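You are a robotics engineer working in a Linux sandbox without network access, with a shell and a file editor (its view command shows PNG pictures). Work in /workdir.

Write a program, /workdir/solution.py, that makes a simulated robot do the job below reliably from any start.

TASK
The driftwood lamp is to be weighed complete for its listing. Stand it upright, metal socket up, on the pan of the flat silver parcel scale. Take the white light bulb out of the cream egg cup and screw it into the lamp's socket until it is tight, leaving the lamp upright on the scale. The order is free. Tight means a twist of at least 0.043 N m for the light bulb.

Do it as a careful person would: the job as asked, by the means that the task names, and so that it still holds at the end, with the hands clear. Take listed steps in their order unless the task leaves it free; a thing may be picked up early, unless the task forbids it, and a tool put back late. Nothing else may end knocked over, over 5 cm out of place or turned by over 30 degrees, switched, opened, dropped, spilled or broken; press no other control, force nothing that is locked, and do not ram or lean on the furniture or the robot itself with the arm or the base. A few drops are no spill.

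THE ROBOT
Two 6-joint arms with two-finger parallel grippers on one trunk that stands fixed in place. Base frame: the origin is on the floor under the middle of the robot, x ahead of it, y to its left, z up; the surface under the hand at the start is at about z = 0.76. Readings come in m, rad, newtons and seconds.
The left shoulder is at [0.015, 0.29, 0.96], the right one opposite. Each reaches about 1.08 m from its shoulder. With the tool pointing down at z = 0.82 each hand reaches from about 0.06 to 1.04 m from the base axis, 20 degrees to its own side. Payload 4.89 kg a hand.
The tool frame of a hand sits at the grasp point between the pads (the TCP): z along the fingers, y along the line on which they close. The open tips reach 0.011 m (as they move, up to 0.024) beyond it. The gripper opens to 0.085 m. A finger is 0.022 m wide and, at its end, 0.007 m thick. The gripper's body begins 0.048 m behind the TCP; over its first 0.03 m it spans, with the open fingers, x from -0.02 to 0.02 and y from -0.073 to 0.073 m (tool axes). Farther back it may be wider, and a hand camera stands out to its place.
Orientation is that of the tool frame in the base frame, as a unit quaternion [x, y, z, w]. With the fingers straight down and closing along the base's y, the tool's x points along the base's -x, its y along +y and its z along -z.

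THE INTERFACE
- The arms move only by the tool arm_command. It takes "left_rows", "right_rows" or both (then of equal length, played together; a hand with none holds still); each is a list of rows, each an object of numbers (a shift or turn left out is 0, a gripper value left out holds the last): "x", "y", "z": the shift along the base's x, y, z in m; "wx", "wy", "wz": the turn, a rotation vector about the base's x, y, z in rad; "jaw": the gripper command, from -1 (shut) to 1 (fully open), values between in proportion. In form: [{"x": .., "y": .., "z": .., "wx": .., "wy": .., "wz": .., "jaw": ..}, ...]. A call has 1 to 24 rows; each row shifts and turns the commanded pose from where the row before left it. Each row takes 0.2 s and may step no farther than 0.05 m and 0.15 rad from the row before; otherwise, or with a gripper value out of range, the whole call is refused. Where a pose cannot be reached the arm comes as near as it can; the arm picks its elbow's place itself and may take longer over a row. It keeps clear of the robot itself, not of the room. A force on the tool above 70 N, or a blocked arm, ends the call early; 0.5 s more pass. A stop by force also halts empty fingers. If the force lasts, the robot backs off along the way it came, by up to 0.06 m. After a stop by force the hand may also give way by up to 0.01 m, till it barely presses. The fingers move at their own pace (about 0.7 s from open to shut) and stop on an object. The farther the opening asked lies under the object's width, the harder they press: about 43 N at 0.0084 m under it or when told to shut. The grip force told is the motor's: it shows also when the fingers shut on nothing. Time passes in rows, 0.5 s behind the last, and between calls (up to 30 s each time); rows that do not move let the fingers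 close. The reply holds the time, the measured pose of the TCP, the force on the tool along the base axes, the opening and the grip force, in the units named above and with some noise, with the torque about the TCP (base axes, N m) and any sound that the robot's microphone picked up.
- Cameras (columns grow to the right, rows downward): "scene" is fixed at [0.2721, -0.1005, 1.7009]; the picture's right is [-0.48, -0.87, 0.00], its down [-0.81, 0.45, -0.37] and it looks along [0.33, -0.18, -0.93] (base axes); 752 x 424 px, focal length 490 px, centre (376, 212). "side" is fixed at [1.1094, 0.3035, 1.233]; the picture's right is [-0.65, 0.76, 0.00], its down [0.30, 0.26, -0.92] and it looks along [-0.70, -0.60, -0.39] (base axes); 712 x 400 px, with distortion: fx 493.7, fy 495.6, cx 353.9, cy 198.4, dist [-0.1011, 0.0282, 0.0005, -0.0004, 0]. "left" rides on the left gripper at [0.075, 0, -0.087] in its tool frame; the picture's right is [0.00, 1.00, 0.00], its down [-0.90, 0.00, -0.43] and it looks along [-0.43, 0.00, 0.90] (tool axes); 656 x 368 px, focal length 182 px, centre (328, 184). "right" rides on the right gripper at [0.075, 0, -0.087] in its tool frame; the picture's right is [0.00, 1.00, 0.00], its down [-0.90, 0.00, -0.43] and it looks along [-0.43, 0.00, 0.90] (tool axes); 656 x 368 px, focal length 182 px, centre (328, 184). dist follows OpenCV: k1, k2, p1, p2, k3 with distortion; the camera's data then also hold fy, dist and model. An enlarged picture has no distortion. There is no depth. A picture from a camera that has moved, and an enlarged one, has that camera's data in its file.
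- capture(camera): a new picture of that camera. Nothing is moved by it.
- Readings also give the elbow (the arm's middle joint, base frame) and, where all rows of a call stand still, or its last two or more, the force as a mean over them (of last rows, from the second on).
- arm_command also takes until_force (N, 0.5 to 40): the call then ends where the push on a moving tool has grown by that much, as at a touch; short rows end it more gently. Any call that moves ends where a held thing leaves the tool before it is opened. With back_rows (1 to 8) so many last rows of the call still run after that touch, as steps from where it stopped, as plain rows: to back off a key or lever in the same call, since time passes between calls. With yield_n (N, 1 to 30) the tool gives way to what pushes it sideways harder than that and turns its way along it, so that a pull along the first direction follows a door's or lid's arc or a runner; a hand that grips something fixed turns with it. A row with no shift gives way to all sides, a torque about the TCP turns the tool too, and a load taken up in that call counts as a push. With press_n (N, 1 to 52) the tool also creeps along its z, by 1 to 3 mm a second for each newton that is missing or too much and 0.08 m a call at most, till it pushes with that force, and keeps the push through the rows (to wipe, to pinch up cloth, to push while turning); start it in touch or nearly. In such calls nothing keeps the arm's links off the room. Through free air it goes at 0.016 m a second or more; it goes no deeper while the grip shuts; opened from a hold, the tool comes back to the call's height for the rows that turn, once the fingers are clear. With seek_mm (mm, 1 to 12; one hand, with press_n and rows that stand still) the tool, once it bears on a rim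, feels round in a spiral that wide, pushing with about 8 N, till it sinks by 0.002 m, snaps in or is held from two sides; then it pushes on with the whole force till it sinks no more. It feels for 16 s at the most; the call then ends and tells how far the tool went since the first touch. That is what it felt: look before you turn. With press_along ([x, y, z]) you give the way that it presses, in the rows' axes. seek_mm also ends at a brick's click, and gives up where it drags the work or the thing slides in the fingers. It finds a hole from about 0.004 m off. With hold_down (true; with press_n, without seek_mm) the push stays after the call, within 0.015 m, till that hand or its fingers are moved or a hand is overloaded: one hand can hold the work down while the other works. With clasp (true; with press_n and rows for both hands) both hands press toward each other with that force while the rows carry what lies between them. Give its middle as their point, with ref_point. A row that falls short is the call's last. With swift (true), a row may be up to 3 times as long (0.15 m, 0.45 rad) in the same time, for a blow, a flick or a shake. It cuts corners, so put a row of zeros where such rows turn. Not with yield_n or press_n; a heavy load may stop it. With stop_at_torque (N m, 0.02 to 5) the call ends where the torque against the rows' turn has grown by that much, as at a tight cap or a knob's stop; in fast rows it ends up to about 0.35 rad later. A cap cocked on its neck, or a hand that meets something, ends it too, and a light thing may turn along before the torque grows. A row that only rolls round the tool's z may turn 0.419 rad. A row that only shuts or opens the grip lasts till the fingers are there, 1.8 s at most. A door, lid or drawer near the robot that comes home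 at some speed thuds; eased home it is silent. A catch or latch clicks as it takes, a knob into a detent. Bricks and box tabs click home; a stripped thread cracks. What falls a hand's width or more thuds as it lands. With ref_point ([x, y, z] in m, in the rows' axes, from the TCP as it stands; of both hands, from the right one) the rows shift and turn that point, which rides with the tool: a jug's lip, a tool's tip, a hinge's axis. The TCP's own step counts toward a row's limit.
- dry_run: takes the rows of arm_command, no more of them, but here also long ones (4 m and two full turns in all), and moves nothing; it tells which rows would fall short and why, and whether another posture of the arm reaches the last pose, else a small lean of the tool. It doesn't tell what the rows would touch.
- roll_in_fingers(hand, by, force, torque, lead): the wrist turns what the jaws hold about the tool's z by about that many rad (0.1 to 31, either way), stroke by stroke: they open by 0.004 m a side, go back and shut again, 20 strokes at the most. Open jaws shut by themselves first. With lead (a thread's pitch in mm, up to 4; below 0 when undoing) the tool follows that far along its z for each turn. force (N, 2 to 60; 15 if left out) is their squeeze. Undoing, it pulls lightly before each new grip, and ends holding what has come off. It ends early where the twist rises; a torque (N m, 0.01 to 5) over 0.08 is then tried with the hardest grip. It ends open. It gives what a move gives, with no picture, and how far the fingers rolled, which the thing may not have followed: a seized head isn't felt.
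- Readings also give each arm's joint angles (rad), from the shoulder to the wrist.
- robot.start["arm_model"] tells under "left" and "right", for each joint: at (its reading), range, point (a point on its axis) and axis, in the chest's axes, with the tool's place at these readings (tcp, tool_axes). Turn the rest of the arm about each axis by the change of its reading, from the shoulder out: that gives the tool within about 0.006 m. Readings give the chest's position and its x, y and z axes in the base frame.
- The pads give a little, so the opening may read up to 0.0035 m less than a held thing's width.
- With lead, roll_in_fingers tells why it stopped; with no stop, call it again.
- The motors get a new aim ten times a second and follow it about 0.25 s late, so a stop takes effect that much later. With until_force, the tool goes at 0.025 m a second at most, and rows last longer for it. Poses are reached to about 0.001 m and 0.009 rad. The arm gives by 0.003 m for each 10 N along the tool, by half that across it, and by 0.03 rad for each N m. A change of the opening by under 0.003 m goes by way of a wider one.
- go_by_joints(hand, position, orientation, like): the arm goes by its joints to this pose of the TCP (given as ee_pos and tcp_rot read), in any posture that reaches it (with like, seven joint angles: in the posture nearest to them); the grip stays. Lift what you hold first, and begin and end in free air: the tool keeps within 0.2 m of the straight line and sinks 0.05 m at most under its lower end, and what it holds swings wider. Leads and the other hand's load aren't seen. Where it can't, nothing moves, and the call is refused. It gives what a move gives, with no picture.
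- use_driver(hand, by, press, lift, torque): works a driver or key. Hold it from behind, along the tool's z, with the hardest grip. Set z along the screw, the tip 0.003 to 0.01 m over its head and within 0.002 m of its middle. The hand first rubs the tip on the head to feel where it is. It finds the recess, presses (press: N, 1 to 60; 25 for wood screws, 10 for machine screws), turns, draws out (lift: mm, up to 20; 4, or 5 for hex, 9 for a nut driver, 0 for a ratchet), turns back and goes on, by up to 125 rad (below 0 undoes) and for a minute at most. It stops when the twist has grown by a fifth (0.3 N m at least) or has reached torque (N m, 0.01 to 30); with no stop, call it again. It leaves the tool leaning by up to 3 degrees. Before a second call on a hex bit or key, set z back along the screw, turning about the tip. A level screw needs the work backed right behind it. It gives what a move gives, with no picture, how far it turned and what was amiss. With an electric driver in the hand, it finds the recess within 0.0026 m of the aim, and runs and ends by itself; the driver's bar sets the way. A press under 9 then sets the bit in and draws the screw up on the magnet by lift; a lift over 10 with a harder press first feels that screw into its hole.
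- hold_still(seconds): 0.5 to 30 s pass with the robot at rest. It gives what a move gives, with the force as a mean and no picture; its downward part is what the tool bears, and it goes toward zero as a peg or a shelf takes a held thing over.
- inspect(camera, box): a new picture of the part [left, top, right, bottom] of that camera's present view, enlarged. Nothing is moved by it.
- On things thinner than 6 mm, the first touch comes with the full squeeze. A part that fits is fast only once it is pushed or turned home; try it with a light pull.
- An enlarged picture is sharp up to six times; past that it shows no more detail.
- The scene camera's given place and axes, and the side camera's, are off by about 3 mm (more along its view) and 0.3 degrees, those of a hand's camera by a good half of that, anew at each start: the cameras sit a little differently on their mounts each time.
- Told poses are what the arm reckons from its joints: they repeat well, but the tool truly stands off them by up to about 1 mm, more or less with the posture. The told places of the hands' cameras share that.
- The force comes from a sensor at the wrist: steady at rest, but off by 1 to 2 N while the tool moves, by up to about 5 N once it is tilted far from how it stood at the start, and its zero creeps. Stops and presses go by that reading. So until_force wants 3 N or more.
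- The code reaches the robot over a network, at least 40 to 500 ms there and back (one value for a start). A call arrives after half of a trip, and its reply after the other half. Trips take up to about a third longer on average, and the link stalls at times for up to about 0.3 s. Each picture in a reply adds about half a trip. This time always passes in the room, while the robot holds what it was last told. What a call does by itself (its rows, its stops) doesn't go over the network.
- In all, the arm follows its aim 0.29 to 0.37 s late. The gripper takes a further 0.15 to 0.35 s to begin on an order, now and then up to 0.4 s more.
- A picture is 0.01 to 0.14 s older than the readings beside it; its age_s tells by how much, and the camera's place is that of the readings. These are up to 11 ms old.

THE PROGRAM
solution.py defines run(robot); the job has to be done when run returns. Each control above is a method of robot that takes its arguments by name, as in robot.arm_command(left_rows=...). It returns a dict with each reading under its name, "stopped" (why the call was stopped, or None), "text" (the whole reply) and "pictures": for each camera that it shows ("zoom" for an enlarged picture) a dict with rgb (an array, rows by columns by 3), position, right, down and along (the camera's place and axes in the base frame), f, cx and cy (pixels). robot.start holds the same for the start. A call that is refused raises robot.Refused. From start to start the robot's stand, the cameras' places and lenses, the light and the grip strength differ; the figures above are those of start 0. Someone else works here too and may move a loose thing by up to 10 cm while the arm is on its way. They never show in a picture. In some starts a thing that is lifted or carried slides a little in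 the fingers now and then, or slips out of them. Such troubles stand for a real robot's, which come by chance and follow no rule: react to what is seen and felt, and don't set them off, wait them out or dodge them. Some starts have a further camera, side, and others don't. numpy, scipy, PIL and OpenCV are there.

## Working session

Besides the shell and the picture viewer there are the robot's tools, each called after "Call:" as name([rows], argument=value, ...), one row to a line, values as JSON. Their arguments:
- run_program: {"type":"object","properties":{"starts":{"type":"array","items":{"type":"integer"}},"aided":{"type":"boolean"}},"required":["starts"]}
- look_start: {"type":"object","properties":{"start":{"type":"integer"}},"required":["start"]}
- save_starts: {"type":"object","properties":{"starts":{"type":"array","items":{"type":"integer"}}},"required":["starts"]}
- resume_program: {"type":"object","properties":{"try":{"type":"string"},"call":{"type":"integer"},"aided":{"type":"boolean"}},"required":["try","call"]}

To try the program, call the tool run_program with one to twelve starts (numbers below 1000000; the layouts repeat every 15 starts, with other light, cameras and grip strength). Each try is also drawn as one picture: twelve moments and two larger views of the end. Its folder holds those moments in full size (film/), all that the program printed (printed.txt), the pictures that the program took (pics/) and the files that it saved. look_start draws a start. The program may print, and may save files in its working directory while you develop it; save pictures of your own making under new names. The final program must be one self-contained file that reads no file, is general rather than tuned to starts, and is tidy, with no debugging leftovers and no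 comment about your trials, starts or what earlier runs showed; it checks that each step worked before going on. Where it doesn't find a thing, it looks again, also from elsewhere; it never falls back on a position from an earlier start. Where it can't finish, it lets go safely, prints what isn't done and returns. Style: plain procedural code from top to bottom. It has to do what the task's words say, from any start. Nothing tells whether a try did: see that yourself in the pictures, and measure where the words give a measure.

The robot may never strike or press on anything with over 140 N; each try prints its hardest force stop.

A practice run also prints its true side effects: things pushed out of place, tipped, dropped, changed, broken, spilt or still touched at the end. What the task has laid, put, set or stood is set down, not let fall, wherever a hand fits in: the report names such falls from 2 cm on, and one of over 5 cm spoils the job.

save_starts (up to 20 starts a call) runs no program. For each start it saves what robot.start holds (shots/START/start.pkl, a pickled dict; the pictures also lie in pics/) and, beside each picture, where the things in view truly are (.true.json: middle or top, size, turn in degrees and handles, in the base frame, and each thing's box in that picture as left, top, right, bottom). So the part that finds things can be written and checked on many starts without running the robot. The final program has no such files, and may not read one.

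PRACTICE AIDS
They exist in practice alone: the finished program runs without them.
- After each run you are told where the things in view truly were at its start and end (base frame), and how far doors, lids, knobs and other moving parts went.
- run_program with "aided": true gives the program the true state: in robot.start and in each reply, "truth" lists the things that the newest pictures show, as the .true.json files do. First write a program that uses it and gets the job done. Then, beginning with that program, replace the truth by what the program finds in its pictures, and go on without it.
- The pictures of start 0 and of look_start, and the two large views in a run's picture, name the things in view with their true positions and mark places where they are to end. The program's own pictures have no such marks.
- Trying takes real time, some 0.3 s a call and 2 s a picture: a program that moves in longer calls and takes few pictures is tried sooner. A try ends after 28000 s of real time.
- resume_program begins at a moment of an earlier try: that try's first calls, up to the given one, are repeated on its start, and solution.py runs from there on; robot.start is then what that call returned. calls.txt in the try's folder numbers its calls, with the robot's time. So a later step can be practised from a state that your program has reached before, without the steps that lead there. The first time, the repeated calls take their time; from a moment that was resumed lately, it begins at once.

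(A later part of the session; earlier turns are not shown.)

Call:
run_program(starts=[1,2,3,4,5,6,7,8], aided=true)

```text
start 1: the program ran to its end; ended at 273 s after 137 calls; force stops 0; side effects: none; picture: runs/007_start1/film.png
truly, at the start (base frame, m): driftwood lamp middle [0.689, -0.044, 0.803], turned 178.0 degrees; parcel scale pan top [0.553, -0.55, 0.778], turned -90.0 degrees; lamp cord middle [0.698, -0.395, 0.764]; lamp plug middle [0.835, -0.46, 0.769], turned 0.0 degrees; parcel scale middle [0.535, -0.55, 0.769], turned -90.0 degrees; lamp switch middle [0.681, -0.014, 0.806], slid to 0.0 (shut 0.0, open 0.007); spray cleaner trigger middle [0.952, -0.635, 0.985], turned to -0.0 degrees (shut 0.0, open 20.0); spray cleaner middle [0.94, -0.6, 0.895], turned 110.0 degrees; sponge middle [0.925, -0.47, 0.776]; parcel scale tare button middle [0.449, -0.605, 0.779], slid to -0.0 (shut 0.0, open 0.002); blue egg cup middle [0.93, -0.335, 0.791], turned -90.0 degrees; light bulb middle [0.9, -0.22, 0.819], turned -90.0 degrees; china egg cup middle [0.9, -0.22, 0.781], turned -90.0 degrees; woven basket middle [0.869, 0.077, 0.847], turned -90.0 degrees; towel tassel middle [0.801, -0.003, 0.782]; towel tassel middle [0.813, -0.009, 0.778]
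truly, at the end (base frame, m): driftwood lamp middle [0.549, -0.55, 0.843], turned 59.0 degrees; parcel scale pan top [0.553, -0.55, 0.778], turned -90.0 degrees; coffee mug middle [0.569, 0.496, 0.819], turned -90.0 degrees; china coaster middle [0.568, 0.506, 0.766], turned -90.0 degrees; footed bowl middle [0.678, 0.412, 0.794], turned -90.0 degrees; light bulb middle [0.554, -0.542, 0.938], turned -175.0 degrees
truly, parts that move: lamp switch slides from 0 (shut) to 7 (open) mm: 0 at the start, 0 to 0 on the way, 0 at the end; spray cleaner trigger turns from 0 (shut) to 20 (open) degrees: -0 at the start, -0 to -0 on the way, -0 at the end; parcel scale tare button slides from 0 (shut) to 2 (open) mm: -0 at the start, -0 to -0 on the way, -0 at the end; centre contact slides from 0 (shut) to 2 (open) mm: -0 at the start, -0 to -0 on the way, -0 at the end
, -0.541, 0.94] 106.0 0 | drif [0.554, -0.55, 0.843] 98.0 0
stroke r t 169.6 [ 0.5527 -0.5411  0.9553] z [ 0.  0. -1.] F [-0.5, -0.3, 0.3] T [0.03, 0.01, -0.02] w 0.0595 14.8 q [-0.51  0.1   0.    1.96  2.06  1.57  1.43] stopped in row 19 (right hand): the torque grew by the amount asked; the commanded pose is now the measured one
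ligh [0.553, -0.541, 0.938] -141.0 0 | drif [0.553, -0.55, 0.843] 90.0 0
[-0.002  0.09  -0.02 ] [0.015 0.013 0.006] [-0.  -0.   0.2]
stroke r t 193.5 [ 0.5535 -0.5415  0.956 ] z [-0.002 -0.004 -1.   ] F [0.7, 0.0, 0.5] T [-0.04, 0.18, -0.03] w 0.0595 14.5 q [-0.51  0.1   0.    1.96  2.06  1.57 -2.74] stopped in row 3 (right hand): the torque grew by the amount asked; the commanded pose is now the measured one
ligh [0.553, -0.541, 0.938] -149.0 0 | drif [0.552, -0.55, 0.843] 84.0 0
[ 0.028  0.068 -0.02 ] [0.007 0.022 0.006] [-0.2 -0.4  0.5]
stroke r t 210.4 [ 0.5532 -0.5412  0.9561] z [-0.    -0.004 -1.   ] F [0.0, 0.2, 2.5] T [0.01, 0.01, -0.03] w 0.0595 14.5 q [-0.51  0.1   0.    1.96  2.06  1.57 -2.71] stopped in row 3 (right hand): the torque grew by the amount asked; the commanded pose is now the measured one
ligh [0.553, -0.542, 0.938] -159.0 0 | drif [0.55, -0.55, 0.843] 71.0 0
[-0.034  0.084 -0.008] [0.014 0.019 0.007] [-0.1  0.2  0.5]
stroke r t 227.4 [ 0.5526 -0.5411  0.9561] z [ 0.005 -0.003 -1.   ] F [0.1, -0.2, 1.6] T [0.03, 0.02, -0.04] w 0.0595 14.0 q [-0.51  0.1   0.    1.96  2.07  1.57 -2.71] stopped in row 3 (right hand): the torque grew by the amount asked; the commanded pose is now the measured one
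ligh [0.553, -0.542, 0.938] -169.0 0 | drif [0.549, -0.55, 0.843] 64.0 0
[-0.004  0.048 -0.01 ] [0.015 0.013 0.006] [-0.3 -0.1  0.4]
stroke r t 244.9 [ 0.5533 -0.5415  0.9561] z [ 0.002 -0.001 -1.   ] F [-0.3, 0.0, 1.3] T [0.04, 0.06, -0.03] w 0.0595 14.4 q [-0.51  0.1   0.    1.96  2.06  1.57 -2.77] stopped in row 3 (right hand): the torque grew by the amount asked; the commanded pose is now the measured one
ligh [0.554, -0.542, 0.938] -175.0 0 | drif [0.549, -0.55, 0.843] 59.0 0
[ 0.026  0.084 -0.014] [0.022 0.016 0.005] [-0.2 -0.2  0.1]
  end 266.9 [0.5522, -0.5412, 1.0461] 0.0853 0.0 | drift [0.549, -0.55, 0.843] 59.0 0 | light [0.554, -0.542, 0.938] -175.0 0
  endz 266.9 [0.5522, -0.5412, 1.0461] 0.0853 0.0 | drift [0.549, -0.55, 0.843] 59.0 0 | light [0.554, -0.542, 0.938] -175.0 0
  endscene 271.8 [0.4004, -0.1501, 1.1002] 0.0853 0.0 | drift [0.549, -0.55, 0.843] 59.0 0 | light [0.554, -0.542, 0.938] -175.0 0

start 2: the program ran to its end; ended at 229 s after 137 calls; force stops 0; side effects: none; picture: runs/007_start2/film.png
truly, at the start (base frame, m): driftwood lamp middle [0.639, -0.044, 0.803], turned 178.0 degrees; parcel scale pan top [0.503, -0.55, 0.778], turned -90.0 degrees; parcel scale middle [0.485, -0.55, 0.769], turned -90.0 degrees; lamp switch middle [0.631, -0.014, 0.806], slid to 0.0 (shut 0.0, open 0.007); parcel scale tare button middle [0.399, -0.605, 0.779], slid to -0.0 (shut 0.0, open 0.002); lamp cord middle [0.648, -0.395, 0.764]; towel tassel middle [0.751, -0.003, 0.782]; lamp plug middle [0.785, -0.46, 0.769], turned 0.0 degrees; woven basket middle [0.819, 0.078, 0.847], turned -90.0 degrees; towel tassel middle [0.763, -0.008, 0.778]; towel tassel middle [0.781, -0.013, 0.78]; fringed towel middle [0.811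, 0.075, 0.78], its own corners [[0.87, 0.136, 0.783], [0.872, 0.013, 0.776], [0.879, 0.014, 0.797], [0.875, 0.136, 0.793]], 26% lying open; towel tassel middle [0.796, -0.014, 0.782]; plastic wrap middle [0.813, 0.229, 0.798]; round wooden tray middle [0.816, 0.07, 0.771], turned -90.0 degrees; spray cleaner trigger middle [0.903, -0.634, 0.985], turned to -0.0 degrees (shut 0.0, open 20.0)
truly, at the end (base frame, m): driftwood lamp middle [0.498, -0.547, 0.843], turned 54.0 degrees; parcel scale pan top [0.503, -0.55, 0.778], turned -90.0 degrees; coffee mug middle [0.519, 0.496, 0.819], turned -90.0 degrees; china coaster middle [0.518, 0.506, 0.766], turned -90.0 degrees; footed bowl middle [0.627, 0.413, 0.794], turned -90.0 degrees; smoked glass leaf dish middle [0.674, 0.528, 0.772], turned -90.0 degrees; light bulb middle [0.503, -0.54, 0.938], turned -178.0 degrees
truly, parts that move: lamp switch slides from 0 (shut) to 7 (open) mm: 0 at the start, 0 to 0 on the way, 0 at the end; parcel scale tare button slides from 0 (shut) to 2 (open) mm: -0 at the start, -0 to -0 on the way, -0 at the end; spray cleaner trigger turns from 0 (shut) to 20 (open) degrees: -0 at the start, -0 to -0 on the way, -0 at the end; centre contact slides from 0 (shut) to 2 (open) mm: -0 at the start, -0 to -0 on the way, -0 at the end
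 0.94] 106.0 0 | drif [0.503, -0.548, 0.843] 94.0 0
stroke r t 142.9 [ 0.5017 -0.5399  0.9556] z [-0.001  0.002 -1.   ] F [0.0, 0.0, 0.9] T [0.02, 0.07, -0.08] w 0.0597 18.0 q [-0.56 -0.01  0.    2.08  2.07  1.57  1.43] stopped in row 19 (right hand): the torque grew by the amount asked; the commanded pose is now the measured one
ligh [0.502, -0.539, 0.938] -145.0 0 | drif [0.501, -0.548, 0.843] 85.0 0
[-0.034 -0.008 -0.034] [0.015 0.007 0.005] [-0.7  0.5  0. ]
stroke r t 164.0 [ 0.5027 -0.5398  0.9549] z [ 0.    -0.004 -1.   ] F [-0.4, 0.4, 1.4] T [-0.02, -0.15, -0.06] w 0.0593 17.7 q [-0.56 -0.01  0.    2.09  2.08  1.57 -2.81] stopped in row 3 (right hand): the torque grew by the amount asked; the commanded pose is now the measured one
ligh [0.502, -0.54, 0.938] -153.0 0 | drif [0.5, -0.548, 0.843] 75.0 0
[ 0.004 -0.042 -0.024] [0.024 0.015 0.005] [-0.2  0.6 -0.8]
stroke r t 178.3 [ 0.5024 -0.5398  0.9549] z [-0.003 -0.005 -1.   ] F [0.8, -0.5, 0.0] T [0.1, 0.0, 0.03] w 0.0593 17.9 q [-0.56 -0.01  0.    2.08  2.07  1.58 -2.77] stopped in row 3 (right hand): the torque grew by the amount asked; the commanded pose is now the measured one
ligh [0.503, -0.54, 0.938] -163.0 0 | drif [0.499, -0.548, 0.843] 65.0 0
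[-0.066  0.012 -0.026] [0.02  0.029 0.01 ] [-0.5  0.8 -0.2]
stroke r t 191.8 [ 0.5024 -0.5385  0.9551] z [ 0.003 -0.004 -1.   ] F [-0.2, 0.7, -0.2] T [-0.05, -0.03, -0.05] w 0.0593 17.3 q [-0.56 -0.02  0.    2.09  2.08  1.57 -2.77] stopped in row 3 (right hand): the torque grew by the amount asked; the commanded pose is now the measured one
ligh [0.503, -0.54, 0.938] -173.0 0 | drif [0.499, -0.548, 0.843] 57.0 0
[-0.066  0.046 -0.016] [0.012 0.012 0.005] [ 0.2  0.9 -0.3]
stroke r t 205.8 [ 0.5024 -0.5392  0.9553] z [ 0.003 -0.003 -1.   ] F [-0.9, 0.7, 0.8] T [-0.03, -0.04, -0.07] w 0.0597 17.5 q [-0.56 -0.02  0.    2.09  2.08  1.57 -2.86] stopped in row 3 (right hand): the torque grew by the amount asked; the commanded pose is now the measured one
ligh [0.503, -0.54, 0.938] -178.0 0 | drif [0.498, -0.547, 0.843] 54.0 0
[-0.068 -0.034 -0.028] [0.012 0.019 0.007] [-0.5  0.7 -0.4]
  end 225.2 [0.502, -0.5391, 1.045] 0.0846 0.1 | drift [0.498, -0.547, 0.843] 54.0 0 | light [0.503, -0.54, 0.938] -178.0 0
  endz 225.2 [0.502, -0.5391, 1.045] 0.0846 0.1 | drift [0.498, -0.547, 0.843] 54.0 0 | light [0.503, -0.54, 0.938] -178.0 0
  endscene 229.0 [0.3997, -0.1503, 1.0998] 0.0846 0.1 | drift [0.498, -0.547, 0.843] 54.0 0 | light [0.503, -0.54, 0.938] -178.0 0

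start 3: the program ran to its end; ended at 223 s after 137 calls; force stops 0; side effects: none; picture: runs/007_start3/film.png
truly, at the start (base frame, m): driftwood lamp middle [0.639, 0.006, 0.803], turned 178.0 degrees; parcel scale pan top [0.503, -0.5, 0.778], turned -90.0 degrees; parcel scale middle [0.485, -0.5, 0.769], turned -90.0 degrees; towel tassel middle [0.751, 0.047, 0.782]; woven basket middle [0.819, 0.127, 0.847], turned -90.0 degrees; lamp cord middle [0.648, -0.345, 0.764]; towel tassel middle [0.763, 0.041, 0.778]; parcel scale tare button middle [0.399, -0.555, 0.779], slid to -0.0 (shut 0.0, open 0.002); towel tassel middle [0.781, 0.037, 0.78]; towel tassel middle [0.796, 0.036, 0.782]; fringed towel middle [0.812, 0.125, 0.78], its own corners [[0.87, 0.186, 0.783], [0.872, 0.063, 0.776], [0.879, 0.064, 0.797], [0.875, 0.186, 0.793]], 26% lying open; towel tassel middle [0.815, 0.036, 0.782]; towel tassel middle [0.832, 0.036, 0.782]; round wooden tray middle [0.817, 0.12, 0.771], turned -90.0 degrees; towel tassel middle [0.847, 0.037, 0.781]; plastic wrap middle [0.813, 0.279, 0.798]
truly, at the end (base frame, m): driftwood lamp middle [0.501, -0.5, 0.843], turned 64.0 degrees; parcel scale pan top [0.503, -0.5, 0.778], turned -90.0 degrees; coffee mug middle [0.519, 0.546, 0.819], turned -90.0 degrees; footed bowl middle [0.628, 0.462, 0.794], turned -90.0 degrees; china coaster middle [0.518, 0.556, 0.766], turned -90.0 degrees; light bulb middle [0.505, -0.492, 0.938], turned 137.0 degrees; lamp switch middle [0.502, -0.491, 0.872], slid to 0.0 (shut 0.0, open 0.007); smoked glass leaf dish middle [0.674, 0.578, 0.772], turned -90.0 degrees
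truly, parts that move: parcel scale tare button slides from 0 (shut) to 2 (open) mm: -0 at the start, -0 to -0 on the way, -0 at the end; lamp switch slides from 0 (shut) to 7 (open) mm: 0 at the start, 0 to 0 on the way, 0 at the end; centre contact slides from 0 (shut) to 2 (open) mm: -0 at the start, -0 to -0 on the way, -0 at the end; spray cleaner trigger turns from 0 (shut) to 20 (open) degrees: -0 at the start, -0 to -0 on the way, -0 at the end
ligh [0.504, -0.49, 0.941] 106.0 0 | drif [0.505, -0.499, 0.843] 96.0 0
stroke r t 140.7 [ 0.5041 -0.49    0.9564] z [ 0.  0. -1.] F [-0.2, -0.6, 0.8] T [0.2, 0.0, -0.06] w 0.0596 24.6 q [-0.46 -0.04  0.    2.1   2.07  1.57  2.45] stopped in row 22 (right hand): the torque grew by the amount asked; the commanded pose is now the measured one
ligh [0.505, -0.49, 0.938] 162.0 0 | drif [0.505, -0.499, 0.843] 91.0 0
[ 0.11   0.006 -0.034] [0.014 0.019 0.005] [-0.2 -0.5 -0.2]
stroke r t 162.1 [ 0.5045 -0.4901  0.9568] z [-0.002 -0.004 -1.   ] F [0.3, -0.8, -0.6] T [0.16, 0.04, 0.0] w 0.0596 24.5 q [-0.46 -0.04  0.    2.1   2.07  1.57 -2.8 ] stopped in row 2 (right hand): the torque grew by the amount asked; the commanded pose is now the measured one
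ligh [0.505, -0.49, 0.938] 160.0 0 | drif [0.504, -0.499, 0.843] 89.0 0
[ 0.082  0.014 -0.034] [0.017 0.01  0.01 ] [-0.6 -0.7 -0.3]
stroke r t 175.0 [ 0.504  -0.49    0.9571] z [ 0.002 -0.001 -1.   ] F [0.3, 0.1, 1.4] T [0.0, 0.06, -0.04] w 0.0596 24.1 q [-0.46 -0.04  0.    2.1   2.07  1.57 -2.8 ] stopped in row 2 (right hand): the torque grew by the amount asked; the commanded pose is now the measured one
ligh [0.505, -0.491, 0.938] 157.0 0 | drif [0.504, -0.5, 0.843] 86.0 0
[ 0.098  0.108 -0.012] [0.004 0.015 0.007] [ 0.  -0.7 -0.2]
stroke r t 188.3 [ 0.5037 -0.4903  0.9577] z [ 0.003 -0.004 -1.   ] F [-0.6, 0.6, 1.4] T [-0.05, 0.01, -0.04] w 0.0596 24.6 q [-0.46 -0.04  0.    2.1   2.07  1.57 -2.68] stopped in row 3 (right hand): the torque grew by the amount asked; the commanded pose is now the measured one
ligh [0.505, -0.492, 0.938] 148.0 0 | drif [0.502, -0.501, 0.843] 73.0 0
[-0.044 -0.002 -0.02 ] [0.022 0.021 0.009] [-0.7  0.2 -0.5]
stroke r t 202.1 [ 0.5041 -0.4906  0.958 ] z [ 0.004 -0.002 -1.   ] F [-0.4, -0.4, 1.7] T [-0.01, 0.04, -0.04] w 0.0596 24.8 q [-0.46 -0.04  0.    2.1   2.07  1.57 -2.64] stopped in row 3 (right hand): the torque grew by the amount asked; the commanded pose is now the measured one
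ligh [0.505, -0.492, 0.938] 137.0 0 | drif [0.501, -0.5, 0.843] 64.0 0
[ 0.028  0.038 -0.012] [0.007 0.013 0.004] [-0.3 -0.1 -0.4]
  end 219.9 [0.5034, -0.4905, 1.0475] 0.0851 0.1 | drift [0.501, -0.5, 0.843] 64.0 0 | light [0.505, -0.492, 0.938] 137.0 0
  endz 219.9 [0.5034, -0.4905, 1.0475] 0.0851 0.1 | drift [0.501, -0.5, 0.843] 64.0 0 | light [0.505, -0.492, 0.938] 137.0 0
  endscene 222.9 [0.4001, -0.1494, 1.1002] 0.0851 0.1 | drift [0.501, -0.5, 0.843] 64.0 0 | light [0.505, -0.492, 0.938] 137.0 0

start 4: the program ran to its end; ended at 206 s after 132 calls; force stops 0; side effects: none; picture: runs/007_start4/film.png
truly, at the start (base frame, m): driftwood lamp middle [0.689, -0.044, 0.803], turned 178.0 degrees; parcel scale pan top [0.553, -0.55, 0.778], turned -90.0 degrees; parcel scale middle [0.535, -0.55, 0.769], turned -90.0 degrees; lamp cord middle [0.698, -0.395, 0.764]; parcel scale tare button middle [0.449, -0.605, 0.779], slid to -0.0 (shut 0.0, open 0.002); towel tassel middle [0.801, -0.003, 0.782]; woven basket middle [0.869, 0.078, 0.847], turned -90.0 degrees; towel tassel middle [0.813, -0.008, 0.778]; towel tassel middle [0.831, -0.013, 0.78]; fringed towel middle [0.861, 0.075, 0.78], its own corners [[0.92, 0.136, 0.783], [0.922, 0.013, 0.776], [0.929, 0.014, 0.797], [0.925, 0.136, 0.793]], 26% lying open; plastic wrap middle [0.863, 0.229, 0.798]; footed bowl middle [0.677, 0.413, 0.794], turned -90.0 degrees; towel tassel middle [0.846, -0.014, 0.782]; espresso cup middle [0.851, 0.229, 0.797], turned -90.0 degrees; round wooden tray middle [0.866, 0.07, 0.771], turned -90.0 degrees; lamp plug middle [0.835, -0.46, 0.769], turned 0.0 degrees
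truly, at the end (base frame, m): driftwood lamp middle [0.551, -0.549, 0.843], turned 69.0 degrees; parcel scale pan top [0.553, -0.55, 0.778], turned -90.0 degrees; coffee mug middle [0.569, 0.496, 0.819], turned -90.0 degrees; china coaster middle [0.568, 0.506, 0.766], turned -90.0 degrees; footed bowl middle [0.677, 0.413, 0.794], turned -90.0 degrees; light bulb middle [0.554, -0.541, 0.938], turned 68.0 degrees
truly, parts that move: parcel scale tare button slides from 0 (shut) to 2 (open) mm: -0 at the start, -0 to -0 on the way, -0 at the end; lamp switch slides from 0 (shut) to 7 (open) mm: 0 at the start, 0 to 0 on the way, 0 at the end; centre contact slides from 0 (shut) to 2 (open) mm: -0 at the start, -0 to -0 on the way, -0 at the end; spray cleaner trigger turns from 0 (shut) to 20 (open) degrees: -0 at the start, -0 to -0 on the way, -0 at the end
 t 111.5 [ 0.5535 -0.5398  0.9539] z [ 0.004  0.002 -1.   ] F [-1.4, -0.3, 10.0] T [0.1, -0.02, 0.02] w 0.0592 19.3 q [-0.51  0.11  0.    1.96  2.07  1.57  2.81] 
ligh [0.554, -0.54, 0.942] 106.0 0 | drif [0.553, -0.549, 0.843] 89.0 0
stroke r t 131.3 [ 0.553  -0.5398  0.9509] z [-0.    -0.004 -1.   ] F [-0.5, -0.6, 8.4] T [0.11, 0.02, 0.02] w 0.0592 19.3 q [-0.5   0.11  0.    1.96  2.08  1.57  2.81] 
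ligh [0.554, -0.54, 0.938] 138.0 0 | drif [0.553, -0.549, 0.843] 88.0 0
stroke r t 148.2 [ 0.5538 -0.5393  0.9506] z [ 0.001  0.001 -1.   ] F [0.1, -0.3, 2.2] T [0.1, 0.08, -0.03] w 0.0592 19.3 q [-0.5   0.11  0.    1.97  2.08  1.57 -1.97] stopped in row 6 (right hand): the torque grew by the amount asked; the commanded pose is now the measured one
ligh [0.553, -0.541, 0.938] 86.0 0 | drif [0.553, -0.55, 0.843] 86.0 0
[ 0.082 -0.034 -0.038] [0.01  0.03  0.004] [-1.  -0.3  0.7]
stroke r t 161.0 [ 0.5536 -0.5403  0.9511] z [ 0.003 -0.003 -1.   ] F [-0.7, -0.9, 2.6] T [0.18, -0.11, -0.03] w 0.0592 18.6 q [-0.5   0.11  0.    1.97  2.08  1.57 -2.8 ] stopped in row 3 (right hand): the torque grew by the amount asked; the commanded pose is now the measured one
ligh [0.554, -0.541, 0.938] 82.0 0 | drif [0.552, -0.55, 0.843] 80.0 0
[ 0.048  0.014 -0.022] [0.018 0.019 0.01 ] [-0.5 -0.4  0.4]
stroke r t 173.8 [ 0.5532 -0.5405  0.9514] z [ 0.004  0.    -1.   ] F [0.1, -1.4, 0.7] T [0.12, -0.01, -0.02] w 0.0592 19.6 q [-0.51  0.11  0.    1.97  2.08  1.57 -2.72] stopped in row 3 (right hand): the torque grew by the amount asked; the commanded pose is now the measured one
ligh [0.553, -0.541, 0.938] 73.0 0 | drif [0.55, -0.55, 0.843] 71.0 0
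[ 0.09   0.03  -0.022] [0.019 0.017 0.007] [-0.4 -0.5  0.6]
stroke r t 186.2 [ 0.5538 -0.5402  0.9513] z [ 0.007 -0.003 -1.   ] F [-0.5, -0.1, 2.1] T [0.05, 0.06, -0.03] w 0.0592 19.4 q [-0.51  0.11  0.    1.97  2.08  1.57 -2.8 ] stopped in row 3 (right hand): the torque grew by the amount asked; the commanded pose is now the measured one
ligh [0.554, -0.541, 0.938] 68.0 0 | drif [0.55, -0.549, 0.843] 69.0 0
[ 0.126  0.002 -0.038] [0.016 0.021 0.007] [-0.2 -0.7  0.9]
  end 202.8 [0.553, -0.5404, 1.041] 0.0852 0.1 | drift [0.551, -0.549, 0.843] 69.0 0 | light [0.554, -0.541, 0.938] 68.0 0
  endz 202.8 [0.553, -0.5404, 1.041] 0.0852 0.1 | drift [0.551, -0.549, 0.843] 69.0 0 | light [0.554, -0.541, 0.938] 68.0 0
  endscene 205.8 [0.3993, -0.1505, 1.0999] 0.0852 0.1 | drift [0.551, -0.549, 0.843] 69.0 0 | light [0.554, -0.541, 0.938] 68.0 0

start 5: the program ran to its end; ended at 242 s after 137 calls; force stops 0; side effects: none; picture: runs/007_start5/film.png
truly, at the start (base frame, m): driftwood lamp middle [0.639, -0.044, 0.803], turned 178.0 degrees; parcel scale pan top [0.503, -0.55, 0.778], turned -90.0 degrees; lamp switch middle [0.631, -0.014, 0.806], slid to 0.0 (shut 0.0, open 0.007); parcel scale middle [0.485, -0.55, 0.769], turned -90.0 degrees; towel tassel middle [0.751, -0.003, 0.782]; parcel scale tare button middle [0.399, -0.605, 0.779], slid to -0.0 (shut 0.0, open 0.002); woven basket middle [0.819, 0.077, 0.847], turned -90.0 degrees; towel tassel middle [0.763, -0.009, 0.778]; lamp cord middle [0.648, -0.395, 0.764]; towel tassel middle [0.781, -0.013, 0.78]; towel tassel middle [0.796, -0.014, 0.782]; spray cleaner trigger middle [0.902, -0.635, 0.985], turned to -0.0 degrees (shut 0.0, open 20.0); fringed towel middle [0.811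, 0.075, 0.78], its own corners [[0.87, 0.136, 0.783], [0.872, 0.013, 0.776], [0.879, 0.014, 0.797], [0.875, 0.136, 0.793]], 26% lying open; towel tassel middle [0.815, -0.014, 0.782]; round wooden tray middle [0.817, 0.07, 0.771], turned -90.0 degrees; towel tassel middle [0.832, -0.014, 0.782]
truly, at the end (base frame, m): driftwood lamp middle [0.501, -0.551, 0.843], turned 65.0 degrees; parcel scale pan top [0.503, -0.55, 0.778], turned -90.0 degrees; coffee mug middle [0.519, 0.496, 0.819], turned -90.0 degrees; china coaster middle [0.518, 0.506, 0.766], turned -90.0 degrees; footed bowl middle [0.628, 0.412, 0.794], turned -90.0 degrees; smoked glass leaf dish middle [0.674, 0.528, 0.772], turned -90.0 degrees; light bulb middle [0.505, -0.543, 0.938], turned -170.0 degrees
truly, parts that move: lamp switch slides from 0 (shut) to 7 (open) mm: 0 at the start, 0 to 0 on the way, 0 at the end; parcel scale tare button slides from 0 (shut) to 2 (open) mm: -0 at the start, -0 to -0 on the way, -0 at the end; spray cleaner trigger turns from 0 (shut) to 20 (open) degrees: -0 at the start, -0 to -0 on the way, -0 at the end; centre contact slides from 0 (shut) to 2 (open) mm: -0 at the start, -0 to -0 on the way, -0 at the end
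107.0 0 | drif [0.503, -0.551, 0.843] 93.0 0
stroke r t 151.0 [ 0.503  -0.5409  0.9598] z [-0.003 -0.006 -1.   ] F [0.4, 0.6, 0.7] T [0.03, 0.08, -0.01] w 0.0595 15.0 q [-0.56 -0.02  0.    2.08  2.06  1.58  1.55] stopped in row 19 (right hand): the torque grew by the amount asked; the commanded pose is now the measured one
ligh [0.503, -0.541, 0.938] -151.0 0 | drif [0.502, -0.55, 0.843] 84.0 0
[-0.02   0.062 -0.002] [0.024 0.022 0.007] [0.5 0.1 0.1]
stroke r t 173.2 [ 0.5038 -0.5419  0.9602] z [ 0.002 -0.005 -1.   ] F [-0.6, 0.6, 0.7] T [-0.05, -0.03, -0.05] w 0.0595 16.7 q [-0.56 -0.02  0.    2.07  2.06  1.57 -2.86] stopped in row 2 (right hand): the torque grew by the amount asked; the commanded pose is now the measured one
ligh [0.504, -0.542, 0.938] -157.0 0 | drif [0.501, -0.551, 0.843] 76.0 0
[-0.046 -0.032  0.002] [0.016 0.027 0.004] [-0.2  0.5  0.1]
stroke r t 188.3 [ 0.5034 -0.5414  0.9605] z [ 0.005 -0.002 -1.   ] F [-0.1, 0.3, 0.5] T [-0.11, -0.11, -0.03] w 0.0595 17.1 q [-0.56 -0.02  0.    2.08  2.06  1.57 -2.85] stopped in row 2 (right hand): the torque grew by the amount asked; the commanded pose is now the measured one
ligh [0.504, -0.542, 0.938] -163.0 0 | drif [0.501, -0.551, 0.843] 72.0 0
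[ 0.008 -0.036  0.004] [0.01  0.027 0.005] [-0.   0.4  0.3]
stroke r t 202.8 [ 0.5028 -0.5406  0.9608] z [-0.002 -0.006 -1.   ] F [0.7, 0.0, 0.2] T [-0.05, 0.15, -0.04] w 0.0595 16.5 q [-0.56 -0.02  0.    2.07  2.05  1.58 -2.88] stopped in row 2 (right hand): the torque grew by the amount asked; the commanded pose is now the measured one
ligh [0.504, -0.543, 0.938] -167.0 0 | drif [0.501, -0.551, 0.843] 69.0 0
[ 0.012  0.064 -0.012] [0.012 0.034 0.004] [ 0.1 -0.  -0.4]
stroke r t 217.7 [ 0.5035 -0.5404  0.9612] z [ 0.004  0.    -1.   ] F [0.3, 0.0, -0.3] T [-0.07, -0.04, 0.02] w 0.0595 16.6 q [-0.56 -0.02  0.    2.08  2.06  1.57 -2.92] stopped in row 2 (right hand): the torque grew by the amount asked; the commanded pose is now the measured one
ligh [0.505, -0.543, 0.938] -170.0 0 | drif [0.501, -0.551, 0.843] 65.0 0
[0.01  0.036 0.002] [0.024 0.027 0.004] [-0.   0.4 -0.1]
  end 237.2 [0.5024, -0.5418, 1.0509] 0.0851 0.0 | drift [0.501, -0.551, 0.843] 65.0 0 | light [0.505, -0.543, 0.938] -170.0 0
  endz 237.2 [0.5024, -0.5418, 1.0509] 0.0851 0.0 | drift [0.501, -0.551, 0.843] 65.0 0 | light [0.505, -0.543, 0.938] -170.0 0
  endscene 241.2 [0.3999, -0.1492, 1.0999] 0.0851 0.1 | drift [0.501, -0.551, 0.843] 65.0 0 | light [0.505, -0.543, 0.938] -170.0 0

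start 6: the program ran to its end; ended at 226 s after 137 calls; force stops 0; side effects: none; picture: runs/007_start6/film.png
truly, at the start (base frame, m): driftwood lamp middle [0.639, 0.006, 0.803], turned 178.0 degrees; parcel scale pan top [0.503, -0.5, 0.778], turned -90.0 degrees; lamp switch middle [0.631, 0.036, 0.806], slid to 0.0 (shut 0.0, open 0.007); woven basket middle [0.819, 0.128, 0.847], turned -90.0 degrees; towel tassel middle [0.751, 0.047, 0.782]; towel tassel middle [0.763, 0.042, 0.778]; fringed towel middle [0.811, 0.125, 0.78], its own corners [[0.87, 0.186, 0.783], [0.872, 0.063, 0.776], [0.879, 0.064, 0.797], [0.875, 0.186, 0.793]], 26% lying open; towel tassel middle [0.781, 0.037, 0.78]; parcel scale middle [0.485, -0.5, 0.769], turned -90.0 degrees; towel tassel middle [0.796, 0.036, 0.782]; round wooden tray middle [0.816, 0.12, 0.771], turned -90.0 degrees; towel tassel middle [0.815, 0.036, 0.782]; plastic wrap middle [0.813, 0.279, 0.798]; towel tassel middle [0.832, 0.036, 0.782]; espresso cup middle [0.801, 0.279, 0.797], turned -90.0 degrees; lamp cord middle [0.648, -0.345, 0.764]
truly, at the end (base frame, m): driftwood lamp middle [0.499, -0.5, 0.843], turned 71.0 degrees; parcel scale pan top [0.503, -0.5, 0.778], turned -90.0 degrees; coffee mug middle [0.519, 0.546, 0.819], turned -90.0 degrees; footed bowl middle [0.627, 0.463, 0.794], turned -90.0 degrees; china coaster middle [0.518, 0.556, 0.766], turned -90.0 degrees; light bulb middle [0.502, -0.492, 0.938], turned -164.0 degrees; lamp switch middle [0.499, -0.49, 0.872], slid to 0.0 (shut 0.0, open 0.007); smoked glass leaf dish middle [0.674, 0.578, 0.772], turned -90.0 degrees
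truly, parts that move: lamp switch slides from 0 (shut) to 7 (open) mm: 0 at the start, 0 to 0 on the way, 0 at the end; parcel scale tare button slides from 0 (shut) to 2 (open) mm: -0 at the start, -0 to -0 on the way, -0 at the end; spray cleaner trigger turns from 0 (shut) to 20 (open) degrees: -0 at the start, -0 to -0 on the way, -0 at the end; centre contact slides from 0 (shut) to 2 (open) mm: -0 at the start, -0 to -0 on the way, -0 at the end
2, 0.94] 107.0 0 | drif [0.503, -0.5, 0.843] 98.0 0
stroke r t 140.5 [ 0.5017 -0.4916  0.9551] z [ 0.004 -0.002 -1.   ] F [-0.6, 0.5, 0.9] T [-0.04, -0.04, -0.09] w 0.0592 12.7 q [-0.46 -0.04  0.    2.11  2.08  1.57  1.37] stopped in row 19 (right hand): the torque grew by the amount asked; the commanded pose is now the measured one
ligh [0.502, -0.491, 0.938] -135.0 0 | drif [0.503, -0.5, 0.843] 97.0 0
[-0.068 -0.02  -0.042] [0.013 0.019 0.004] [-0.5  0.7  0.4]
stroke r t 161.2 [ 0.502  -0.4915  0.9556] z [ 0.002 -0.001 -1.   ] F [-0.3, 0.0, 0.9] T [0.01, 0.01, -0.09] w 0.0592 12.8 q [-0.46 -0.04  0.    2.11  2.07  1.57 -2.76] stopped in row 3 (right hand): the torque grew by the amount asked; the commanded pose is now the measured one
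ligh [0.502, -0.491, 0.938] -141.0 0 | drif [0.502, -0.5, 0.843] 92.0 0
[-0.022 -0.014 -0.02 ] [0.007 0.019 0.006] [-0.6  0.3 -0.1]
stroke r t 174.6 [ 0.5025 -0.4914  0.9543] z [-0.003 -0.003 -1.   ] F [-0.3, 0.6, 1.4] T [-0.09, -0.06, -0.07] w 0.0592 13.0 q [-0.46 -0.04  0.    2.11  2.07  1.57 -2.76] stopped in row 3 (right hand): the torque grew by the amount asked; the commanded pose is now the measured one
ligh [0.502, -0.491, 0.938] -147.0 0 | drif [0.502, -0.5, 0.843] 87.0 0
[-0.032 -0.048 -0.022] [0.012 0.012 0.007] [-0.5  0.5  0.1]
stroke r t 189.1 [ 0.5027 -0.4908  0.9527] z [ 0.004 -0.    -1.   ] F [-1.2, 0.9, 1.9] T [-0.12, 0.05, -0.02] w 0.0592 12.6 q [-0.46 -0.04  0.    2.12  2.08  1.57 -2.67] stopped in row 3 (right hand): the torque grew by the amount asked; the commanded pose is now the measured one
ligh [0.503, -0.491, 0.938] -156.0 0 | drif [0.501, -0.5, 0.843] 77.0 0
[-0.092  0.002 -0.018] [0.022 0.015 0.012] [-0.5  0.8  0. ]
stroke r t 202.8 [ 0.5016 -0.491   0.9511] z [ 0.006 -0.005 -1.   ] F [-0.2, 0.7, 0.7] T [-0.05, 0.04, -0.06] w 0.0592 10.8 q [-0.46 -0.04  0.    2.12  2.09  1.57 -2.72] stopped in row 3 (right hand): the torque grew by the amount asked; the commanded pose is now the measured one
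ligh [0.502, -0.492, 0.938] -164.0 0 | drif [0.499, -0.5, 0.843] 71.0 0
[-0.048  0.022 -0.024] [0.007 0.007 0.005] [-0.1  0.4  0.2]
  end 222.0 [0.5017, -0.4913, 1.0412] 0.0853 0.0 | drift [0.499, -0.5, 0.843] 71.0 0 | light [0.502, -0.492, 0.938] -164.0 0
  endz 222.0 [0.5017, -0.4913, 1.0412] 0.0853 0.0 | drift [0.499, -0.5, 0.843] 71.0 0 | light [0.502, -0.492, 0.938] -164.0 0
  endscene 225.3 [0.3996, -0.1496, 1.0991] 0.0848 0.1 | drift [0.499, -0.5, 0.843] 71.0 0 | light [0.502, -0.492, 0.938] -164.0 0

start 7: the program ran to its end; ended at 232 s after 137 calls; force stops 0; side effects: none; picture: runs/007_start7/film.png
truly, at the start (base frame, m): driftwood lamp middle [0.689, -0.044, 0.803], turned 178.0 degrees; parcel scale pan top [0.553, -0.55, 0.778], turned -90.0 degrees; parcel scale middle [0.535, -0.55, 0.769], turned -90.0 degrees; parcel scale tare button middle [0.449, -0.605, 0.779], slid to -0.0 (shut 0.0, open 0.002); lamp cord middle [0.698, -0.395, 0.764]; towel tassel middle [0.801, -0.003, 0.782]; towel tassel middle [0.813, -0.008, 0.778]; woven basket middle [0.869, 0.078, 0.847], turned -90.0 degrees; towel tassel middle [0.831, -0.013, 0.78]; towel tassel middle [0.846, -0.014, 0.782]; towel tassel middle [0.865, -0.014, 0.782]; fringed towel middle [0.861, 0.075, 0.78], its own corners [[0.92, 0.136, 0.783], [0.922, 0.013, 0.776], [0.929, 0.014, 0.797], [0.925, 0.136, 0.793]], 26% lying open; towel tassel middle [0.882, -0.014, 0.782]; round wooden tray middle [0.866, 0.07, 0.771], turned -90.0 degrees; towel tassel middle [0.897, -0.013, 0.781]; plastic wrap middle [0.863, 0.229, 0.798]
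truly, at the end (base frame, m): driftwood lamp middle [0.55, -0.55, 0.843], turned 63.0 degrees; parcel scale pan top [0.553, -0.55, 0.778], turned -90.0 degrees; coffee mug middle [0.569, 0.496, 0.819], turned -90.0 degrees; china coaster middle [0.568, 0.506, 0.766], turned -90.0 degrees; footed bowl middle [0.677, 0.413, 0.794], turned -90.0 degrees; right long flap middle [0.585, 0.744, 0.931], turned to 104.0 degrees (shut 0.0, open 150.0); light bulb middle [0.554, -0.542, 0.938], turned 139.0 degrees
truly, parts that move: parcel scale tare button slides from 0 (shut) to 2 (open) mm: -0 at the start, -0 to -0 on the way, -0 at the end; right long flap turns from 0 (shut) to 150 (open) degrees: 104 at the start, 104 to 104 on the way, 104 at the end; lamp switch slides from 0 (shut) to 7 (open) mm: 0 at the start, 0 to 0 on the way, 0 at the end; centre contact slides from 0 (shut) to 2 (open) mm: -0 at the start, -0 to -0 on the way, -0 at the end; spray cleaner trigger turns from 0 (shut) to 20 (open) degrees: -0 at the start, -0 to -0 on the way, -0 at the end
.81] 
ligh [0.553, -0.541, 0.941] 106.0 0 | drif [0.553, -0.55, 0.843] 93.0 0
stroke r t 144.6 [ 0.5525 -0.5408  0.9484] z [-0.002 -0.004 -1.   ] F [0.0, 0.4, 1.2] T [-0.07, 0.11, -0.06] w 0.0592 11.3 q [-0.51  0.11  0.    1.97  2.08  1.57  2.48] stopped in row 22 (right hand): the torque grew by the amount asked; the commanded pose is now the measured one
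ligh [0.553, -0.541, 0.938] 159.0 0 | drif [0.552, -0.55, 0.843] 84.0 0
[-0.064 -0.022 -0.03 ] [0.021 0.012 0.006] [-0.6  0.5  0.2]
stroke r t 167.1 [ 0.554  -0.5413  0.9473] z [ 0.002 -0.001 -1.   ] F [0.1, 0.3, 0.8] T [0.02, 0.01, -0.05] w 0.0592 11.3 q [-0.51  0.12  0.    1.97  2.09  1.57 -2.72] stopped in row 3 (right hand): the torque grew by the amount asked; the commanded pose is now the measured one
ligh [0.553, -0.541, 0.938] 149.0 0 | drif [0.551, -0.549, 0.843] 76.0 0
[-0.03 -0.01 -0.03] [0.026 0.011 0.006] [ 0.1  0.4 -0. ]
stroke r t 181.3 [ 0.5532 -0.5408  0.9464] z [ 0.003  0.001 -1.   ] F [0.4, 1.3, 1.0] T [-0.14, -0.07, -0.07] w 0.0592 11.6 q [-0.51  0.11  0.    1.98  2.09  1.57 -2.82] stopped in row 3 (right hand): the torque grew by the amount asked; the commanded pose is now the measured one
ligh [0.553, -0.541, 0.938] 145.0 0 | drif [0.551, -0.55, 0.843] 73.0 0
[-0.048 -0.048 -0.046] [0.019 0.035 0.008] [0.1 0.6 0.6]
stroke r t 194.9 [ 0.5533 -0.541   0.9452] z [-0.001 -0.002 -1.   ] F [0.4, 0.1, 1.6] T [0.0, 0.02, -0.08] w 0.0592 11.9 q [-0.51  0.12  0.    1.97  2.09  1.57 -2.84] stopped in row 2 (right hand): the torque grew by the amount asked; the commanded pose is now the measured one
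ligh [0.554, -0.541, 0.938] 142.0 0 | drif [0.551, -0.55, 0.843] 71.0 0
[-0.01   0.004 -0.048] [0.017 0.012 0.007] [0.1 0.4 0.8]
stroke r t 208.8 [ 0.5536 -0.5409  0.9438] z [ 0.003 -0.003 -1.   ] F [-0.5, 0.9, 2.7] T [-0.07, 0.0, -0.1] w 0.06 9.7 q [-0.51  0.12  0.    1.98  2.1   1.57 -2.84] stopped in row 2 (right hand): the torque grew by the amount asked; the commanded pose is now the measured one
ligh [0.554, -0.542, 0.938] 139.0 0 | drif [0.55, -0.55, 0.843] 63.0 0
[-0.072 -0.012 -0.058] [0.012 0.019 0.016] [-0.2  0.6  3. ]
  end 227.4 [0.5523, -0.541, 1.0341] 0.0848 0.1 | drift [0.55, -0.55, 0.843] 63.0 0 | light [0.554, -0.542, 0.938] 139.0 0
  endz 227.4 [0.5523, -0.541, 1.0341] 0.0848 0.1 | drift [0.55, -0.55, 0.843] 63.0 0 | light [0.554, -0.542, 0.938] 139.0 0
  endscene 231.1 [0.3995, -0.1502, 1.1003] 0.0848 0.1 | drift [0.55, -0.55, 0.843] 63.0 0 | light [0.554, -0.542, 0.938] 139.0 0

start 8: the program ran to its end; ended at 220 s after 132 calls; force stops 0; side effects: none; picture: runs/007_start8/film.png
truly, at the start (base frame, m): driftwood lamp middle [0.639, -0.044, 0.803], turned 178.0 degrees; parcel scale pan top [0.503, -0.55, 0.778], turned -90.0 degrees; parcel scale middle [0.485, -0.55, 0.769], turned -90.0 degrees; lamp switch middle [0.631, -0.014, 0.806], slid to 0.0 (shut 0.0, open 0.007); parcel scale tare button middle [0.399, -0.605, 0.779], slid to -0.0 (shut 0.0, open 0.002); lamp cord middle [0.648, -0.395, 0.764]; lamp plug middle [0.785, -0.46, 0.769], turned 0.0 degrees; towel tassel middle [0.751, -0.003, 0.782]; towel tassel middle [0.763, -0.008, 0.778]; woven basket middle [0.819, 0.078, 0.847], turned -90.0 degrees; towel tassel middle [0.781, -0.013, 0.78]; towel tassel middle [0.796, -0.014, 0.782]; towel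 tassel middle [0.815, -0.014, 0.782]; fringed towel middle [0.811, 0.075, 0.78], its own corners [[0.87, 0.136, 0.783], [0.872, 0.013, 0.776], [0.879, 0.014, 0.797], [0.875, 0.136, 0.793]], 26% lying open; spray cleaner trigger middle [0.903, -0.634, 0.985], turned to -0.0 degrees (shut 0.0, open 20.0); spray cleaner middle [0.89, -0.6, 0.895], turned 110.0 degrees
truly, at the end (base frame, m): driftwood lamp middle [0.501, -0.55, 0.843], turned 65.0 degrees; parcel scale pan top [0.503, -0.55, 0.778], turned -90.0 degrees; coffee mug middle [0.519, 0.496, 0.819], turned -90.0 degrees; china coaster middle [0.518, 0.506, 0.766], turned -90.0 degrees; footed bowl middle [0.627, 0.413, 0.794], turned -90.0 degrees; smoked glass leaf dish middle [0.674, 0.528, 0.772], turned -90.0 degrees; light bulb middle [0.505, -0.542, 0.938], turned 99.0 degrees
truly, parts that move: lamp switch slides from 0 (shut) to 7 (open) mm: 0 at the start, 0 to 0 on the way, 0 at the end; parcel scale tare button slides from 0 (shut) to 2 (open) mm: -0 at the start, -0 to -0 on the way, -0 at the end; spray cleaner trigger turns from 0 (shut) to 20 (open) degrees: -0 at the start, -0 to -0 on the way, -0 at the end; centre contact slides from 0 (shut) to 2 (open) mm: -0 at the start, -0 to -0 on the way, -0 at the end
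9 [ 0.5043 -0.5398  0.972 ] z [ 0.002 -0.    -1.   ] F [-1.1, 3.0, 10.6] T [-0.03, -0.11, 0.01] w 0.0596 11.9 q [-0.56 -0.03  0.    2.05  2.02  1.57  2.76] 
ligh [0.505, -0.54, 0.941] 106.0 0 | drif [0.504, -0.549, 0.843] 83.0 0
stroke r t 138.0 [ 0.504  -0.5395  0.968 ] z [-0.002  0.    -1.   ] F [-1.6, 2.6, 8.4] T [-0.09, -0.07, 0.03] w 0.0596 11.8 q [-0.56 -0.02  0.    2.06  2.03  1.57  2.76] 
ligh [0.505, -0.54, 0.938] 139.0 0 | drif [0.504, -0.549, 0.843] 83.0 0
stroke r t 155.1 [ 0.5043 -0.5398  0.9678] z [ 0.005 -0.003 -1.   ] F [0.0, 0.3, 0.6] T [-0.06, -0.11, -0.01] w 0.0596 12.4 q [-0.56 -0.03  0.    2.06  2.04  1.57 -2.46] stopped in row 3 (right hand): the torque grew by the amount asked; the commanded pose is now the measured one
ligh [0.504, -0.541, 0.938] 111.0 0 | drif [0.503, -0.55, 0.843] 77.0 0
[-0.054 -0.072 -0.028] [0.015 0.012 0.007] [-0.8  0.7  0.7]
stroke r t 169.5 [ 0.5035 -0.5396  0.9681] z [ 0.003 -0.003 -1.   ] F [-0.5, 1.1, 1.6] T [-0.1, -0.05, -0.07] w 0.0596 11.7 q [-0.56 -0.03  0.    2.06  2.04  1.57 -2.91] stopped in row 2 (right hand): the torque grew by the amount asked; the commanded pose is now the measured one
ligh [0.505, -0.541, 0.938] 108.0 0 | drif [0.502, -0.55, 0.843] 74.0 0
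[-0.076 -0.046 -0.018] [0.029 0.029 0.007] [-0.5  1.   0.9]
stroke r t 183.2 [ 0.5048 -0.5404  0.9678] z [ 0.003  0.001 -1.   ] F [-0.3, 0.6, 0.9] T [-0.1, -0.1, -0.04] w 0.0596 11.2 q [-0.56 -0.02  0.    2.06  2.04  1.57 -2.88] stopped in row 2 (right hand): the torque grew by the amount asked; the commanded pose is now the measured one
ligh [0.505, -0.542, 0.938] 105.0 0 | drif [0.502, -0.55, 0.843] 69.0 0
[-0.08  -0.136 -0.016] [0.026 0.014 0.005] [-0.7  0.9  0.7]
stroke r t 197.2 [ 0.5037 -0.54    0.9675] z [ 0.005 -0.002 -1.   ] F [0.0, 0.7, 1.4] T [-0.11, -0.07, -0.05] w 0.0596 12.0 q [-0.56 -0.03  0.    2.06  2.04  1.57 -2.85] stopped in row 2 (right hand): the torque grew by the amount asked; the commanded pose is now the measured one
ligh [0.505, -0.542, 0.938] 99.0 0 | drif [0.501, -0.55, 0.843] 65.0 0
[-0.062 -0.048 -0.028] [0.037 0.017 0.007] [-0.4  0.6  1.1]
  end 216.0 [0.5038, -0.5402, 1.0575] 0.0852 0.0 | drift [0.501, -0.55, 0.843] 65.0 0 | light [0.505, -0.542, 0.938] 99.0 0
  endz 216.0 [0.5038, -0.5402, 1.0575] 0.0852 0.0 | drift [0.501, -0.55, 0.843] 65.0 0 | light [0.505, -0.542, 0.938] 99.0 0
  endscene 219.6 [0.3987, -0.1501, 1.0994] 0.0852 0.0 | drift [0.501, -0.55, 0.843] 65.0 0 | light [0.505, -0.542, 0.938] 99.0 0
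```

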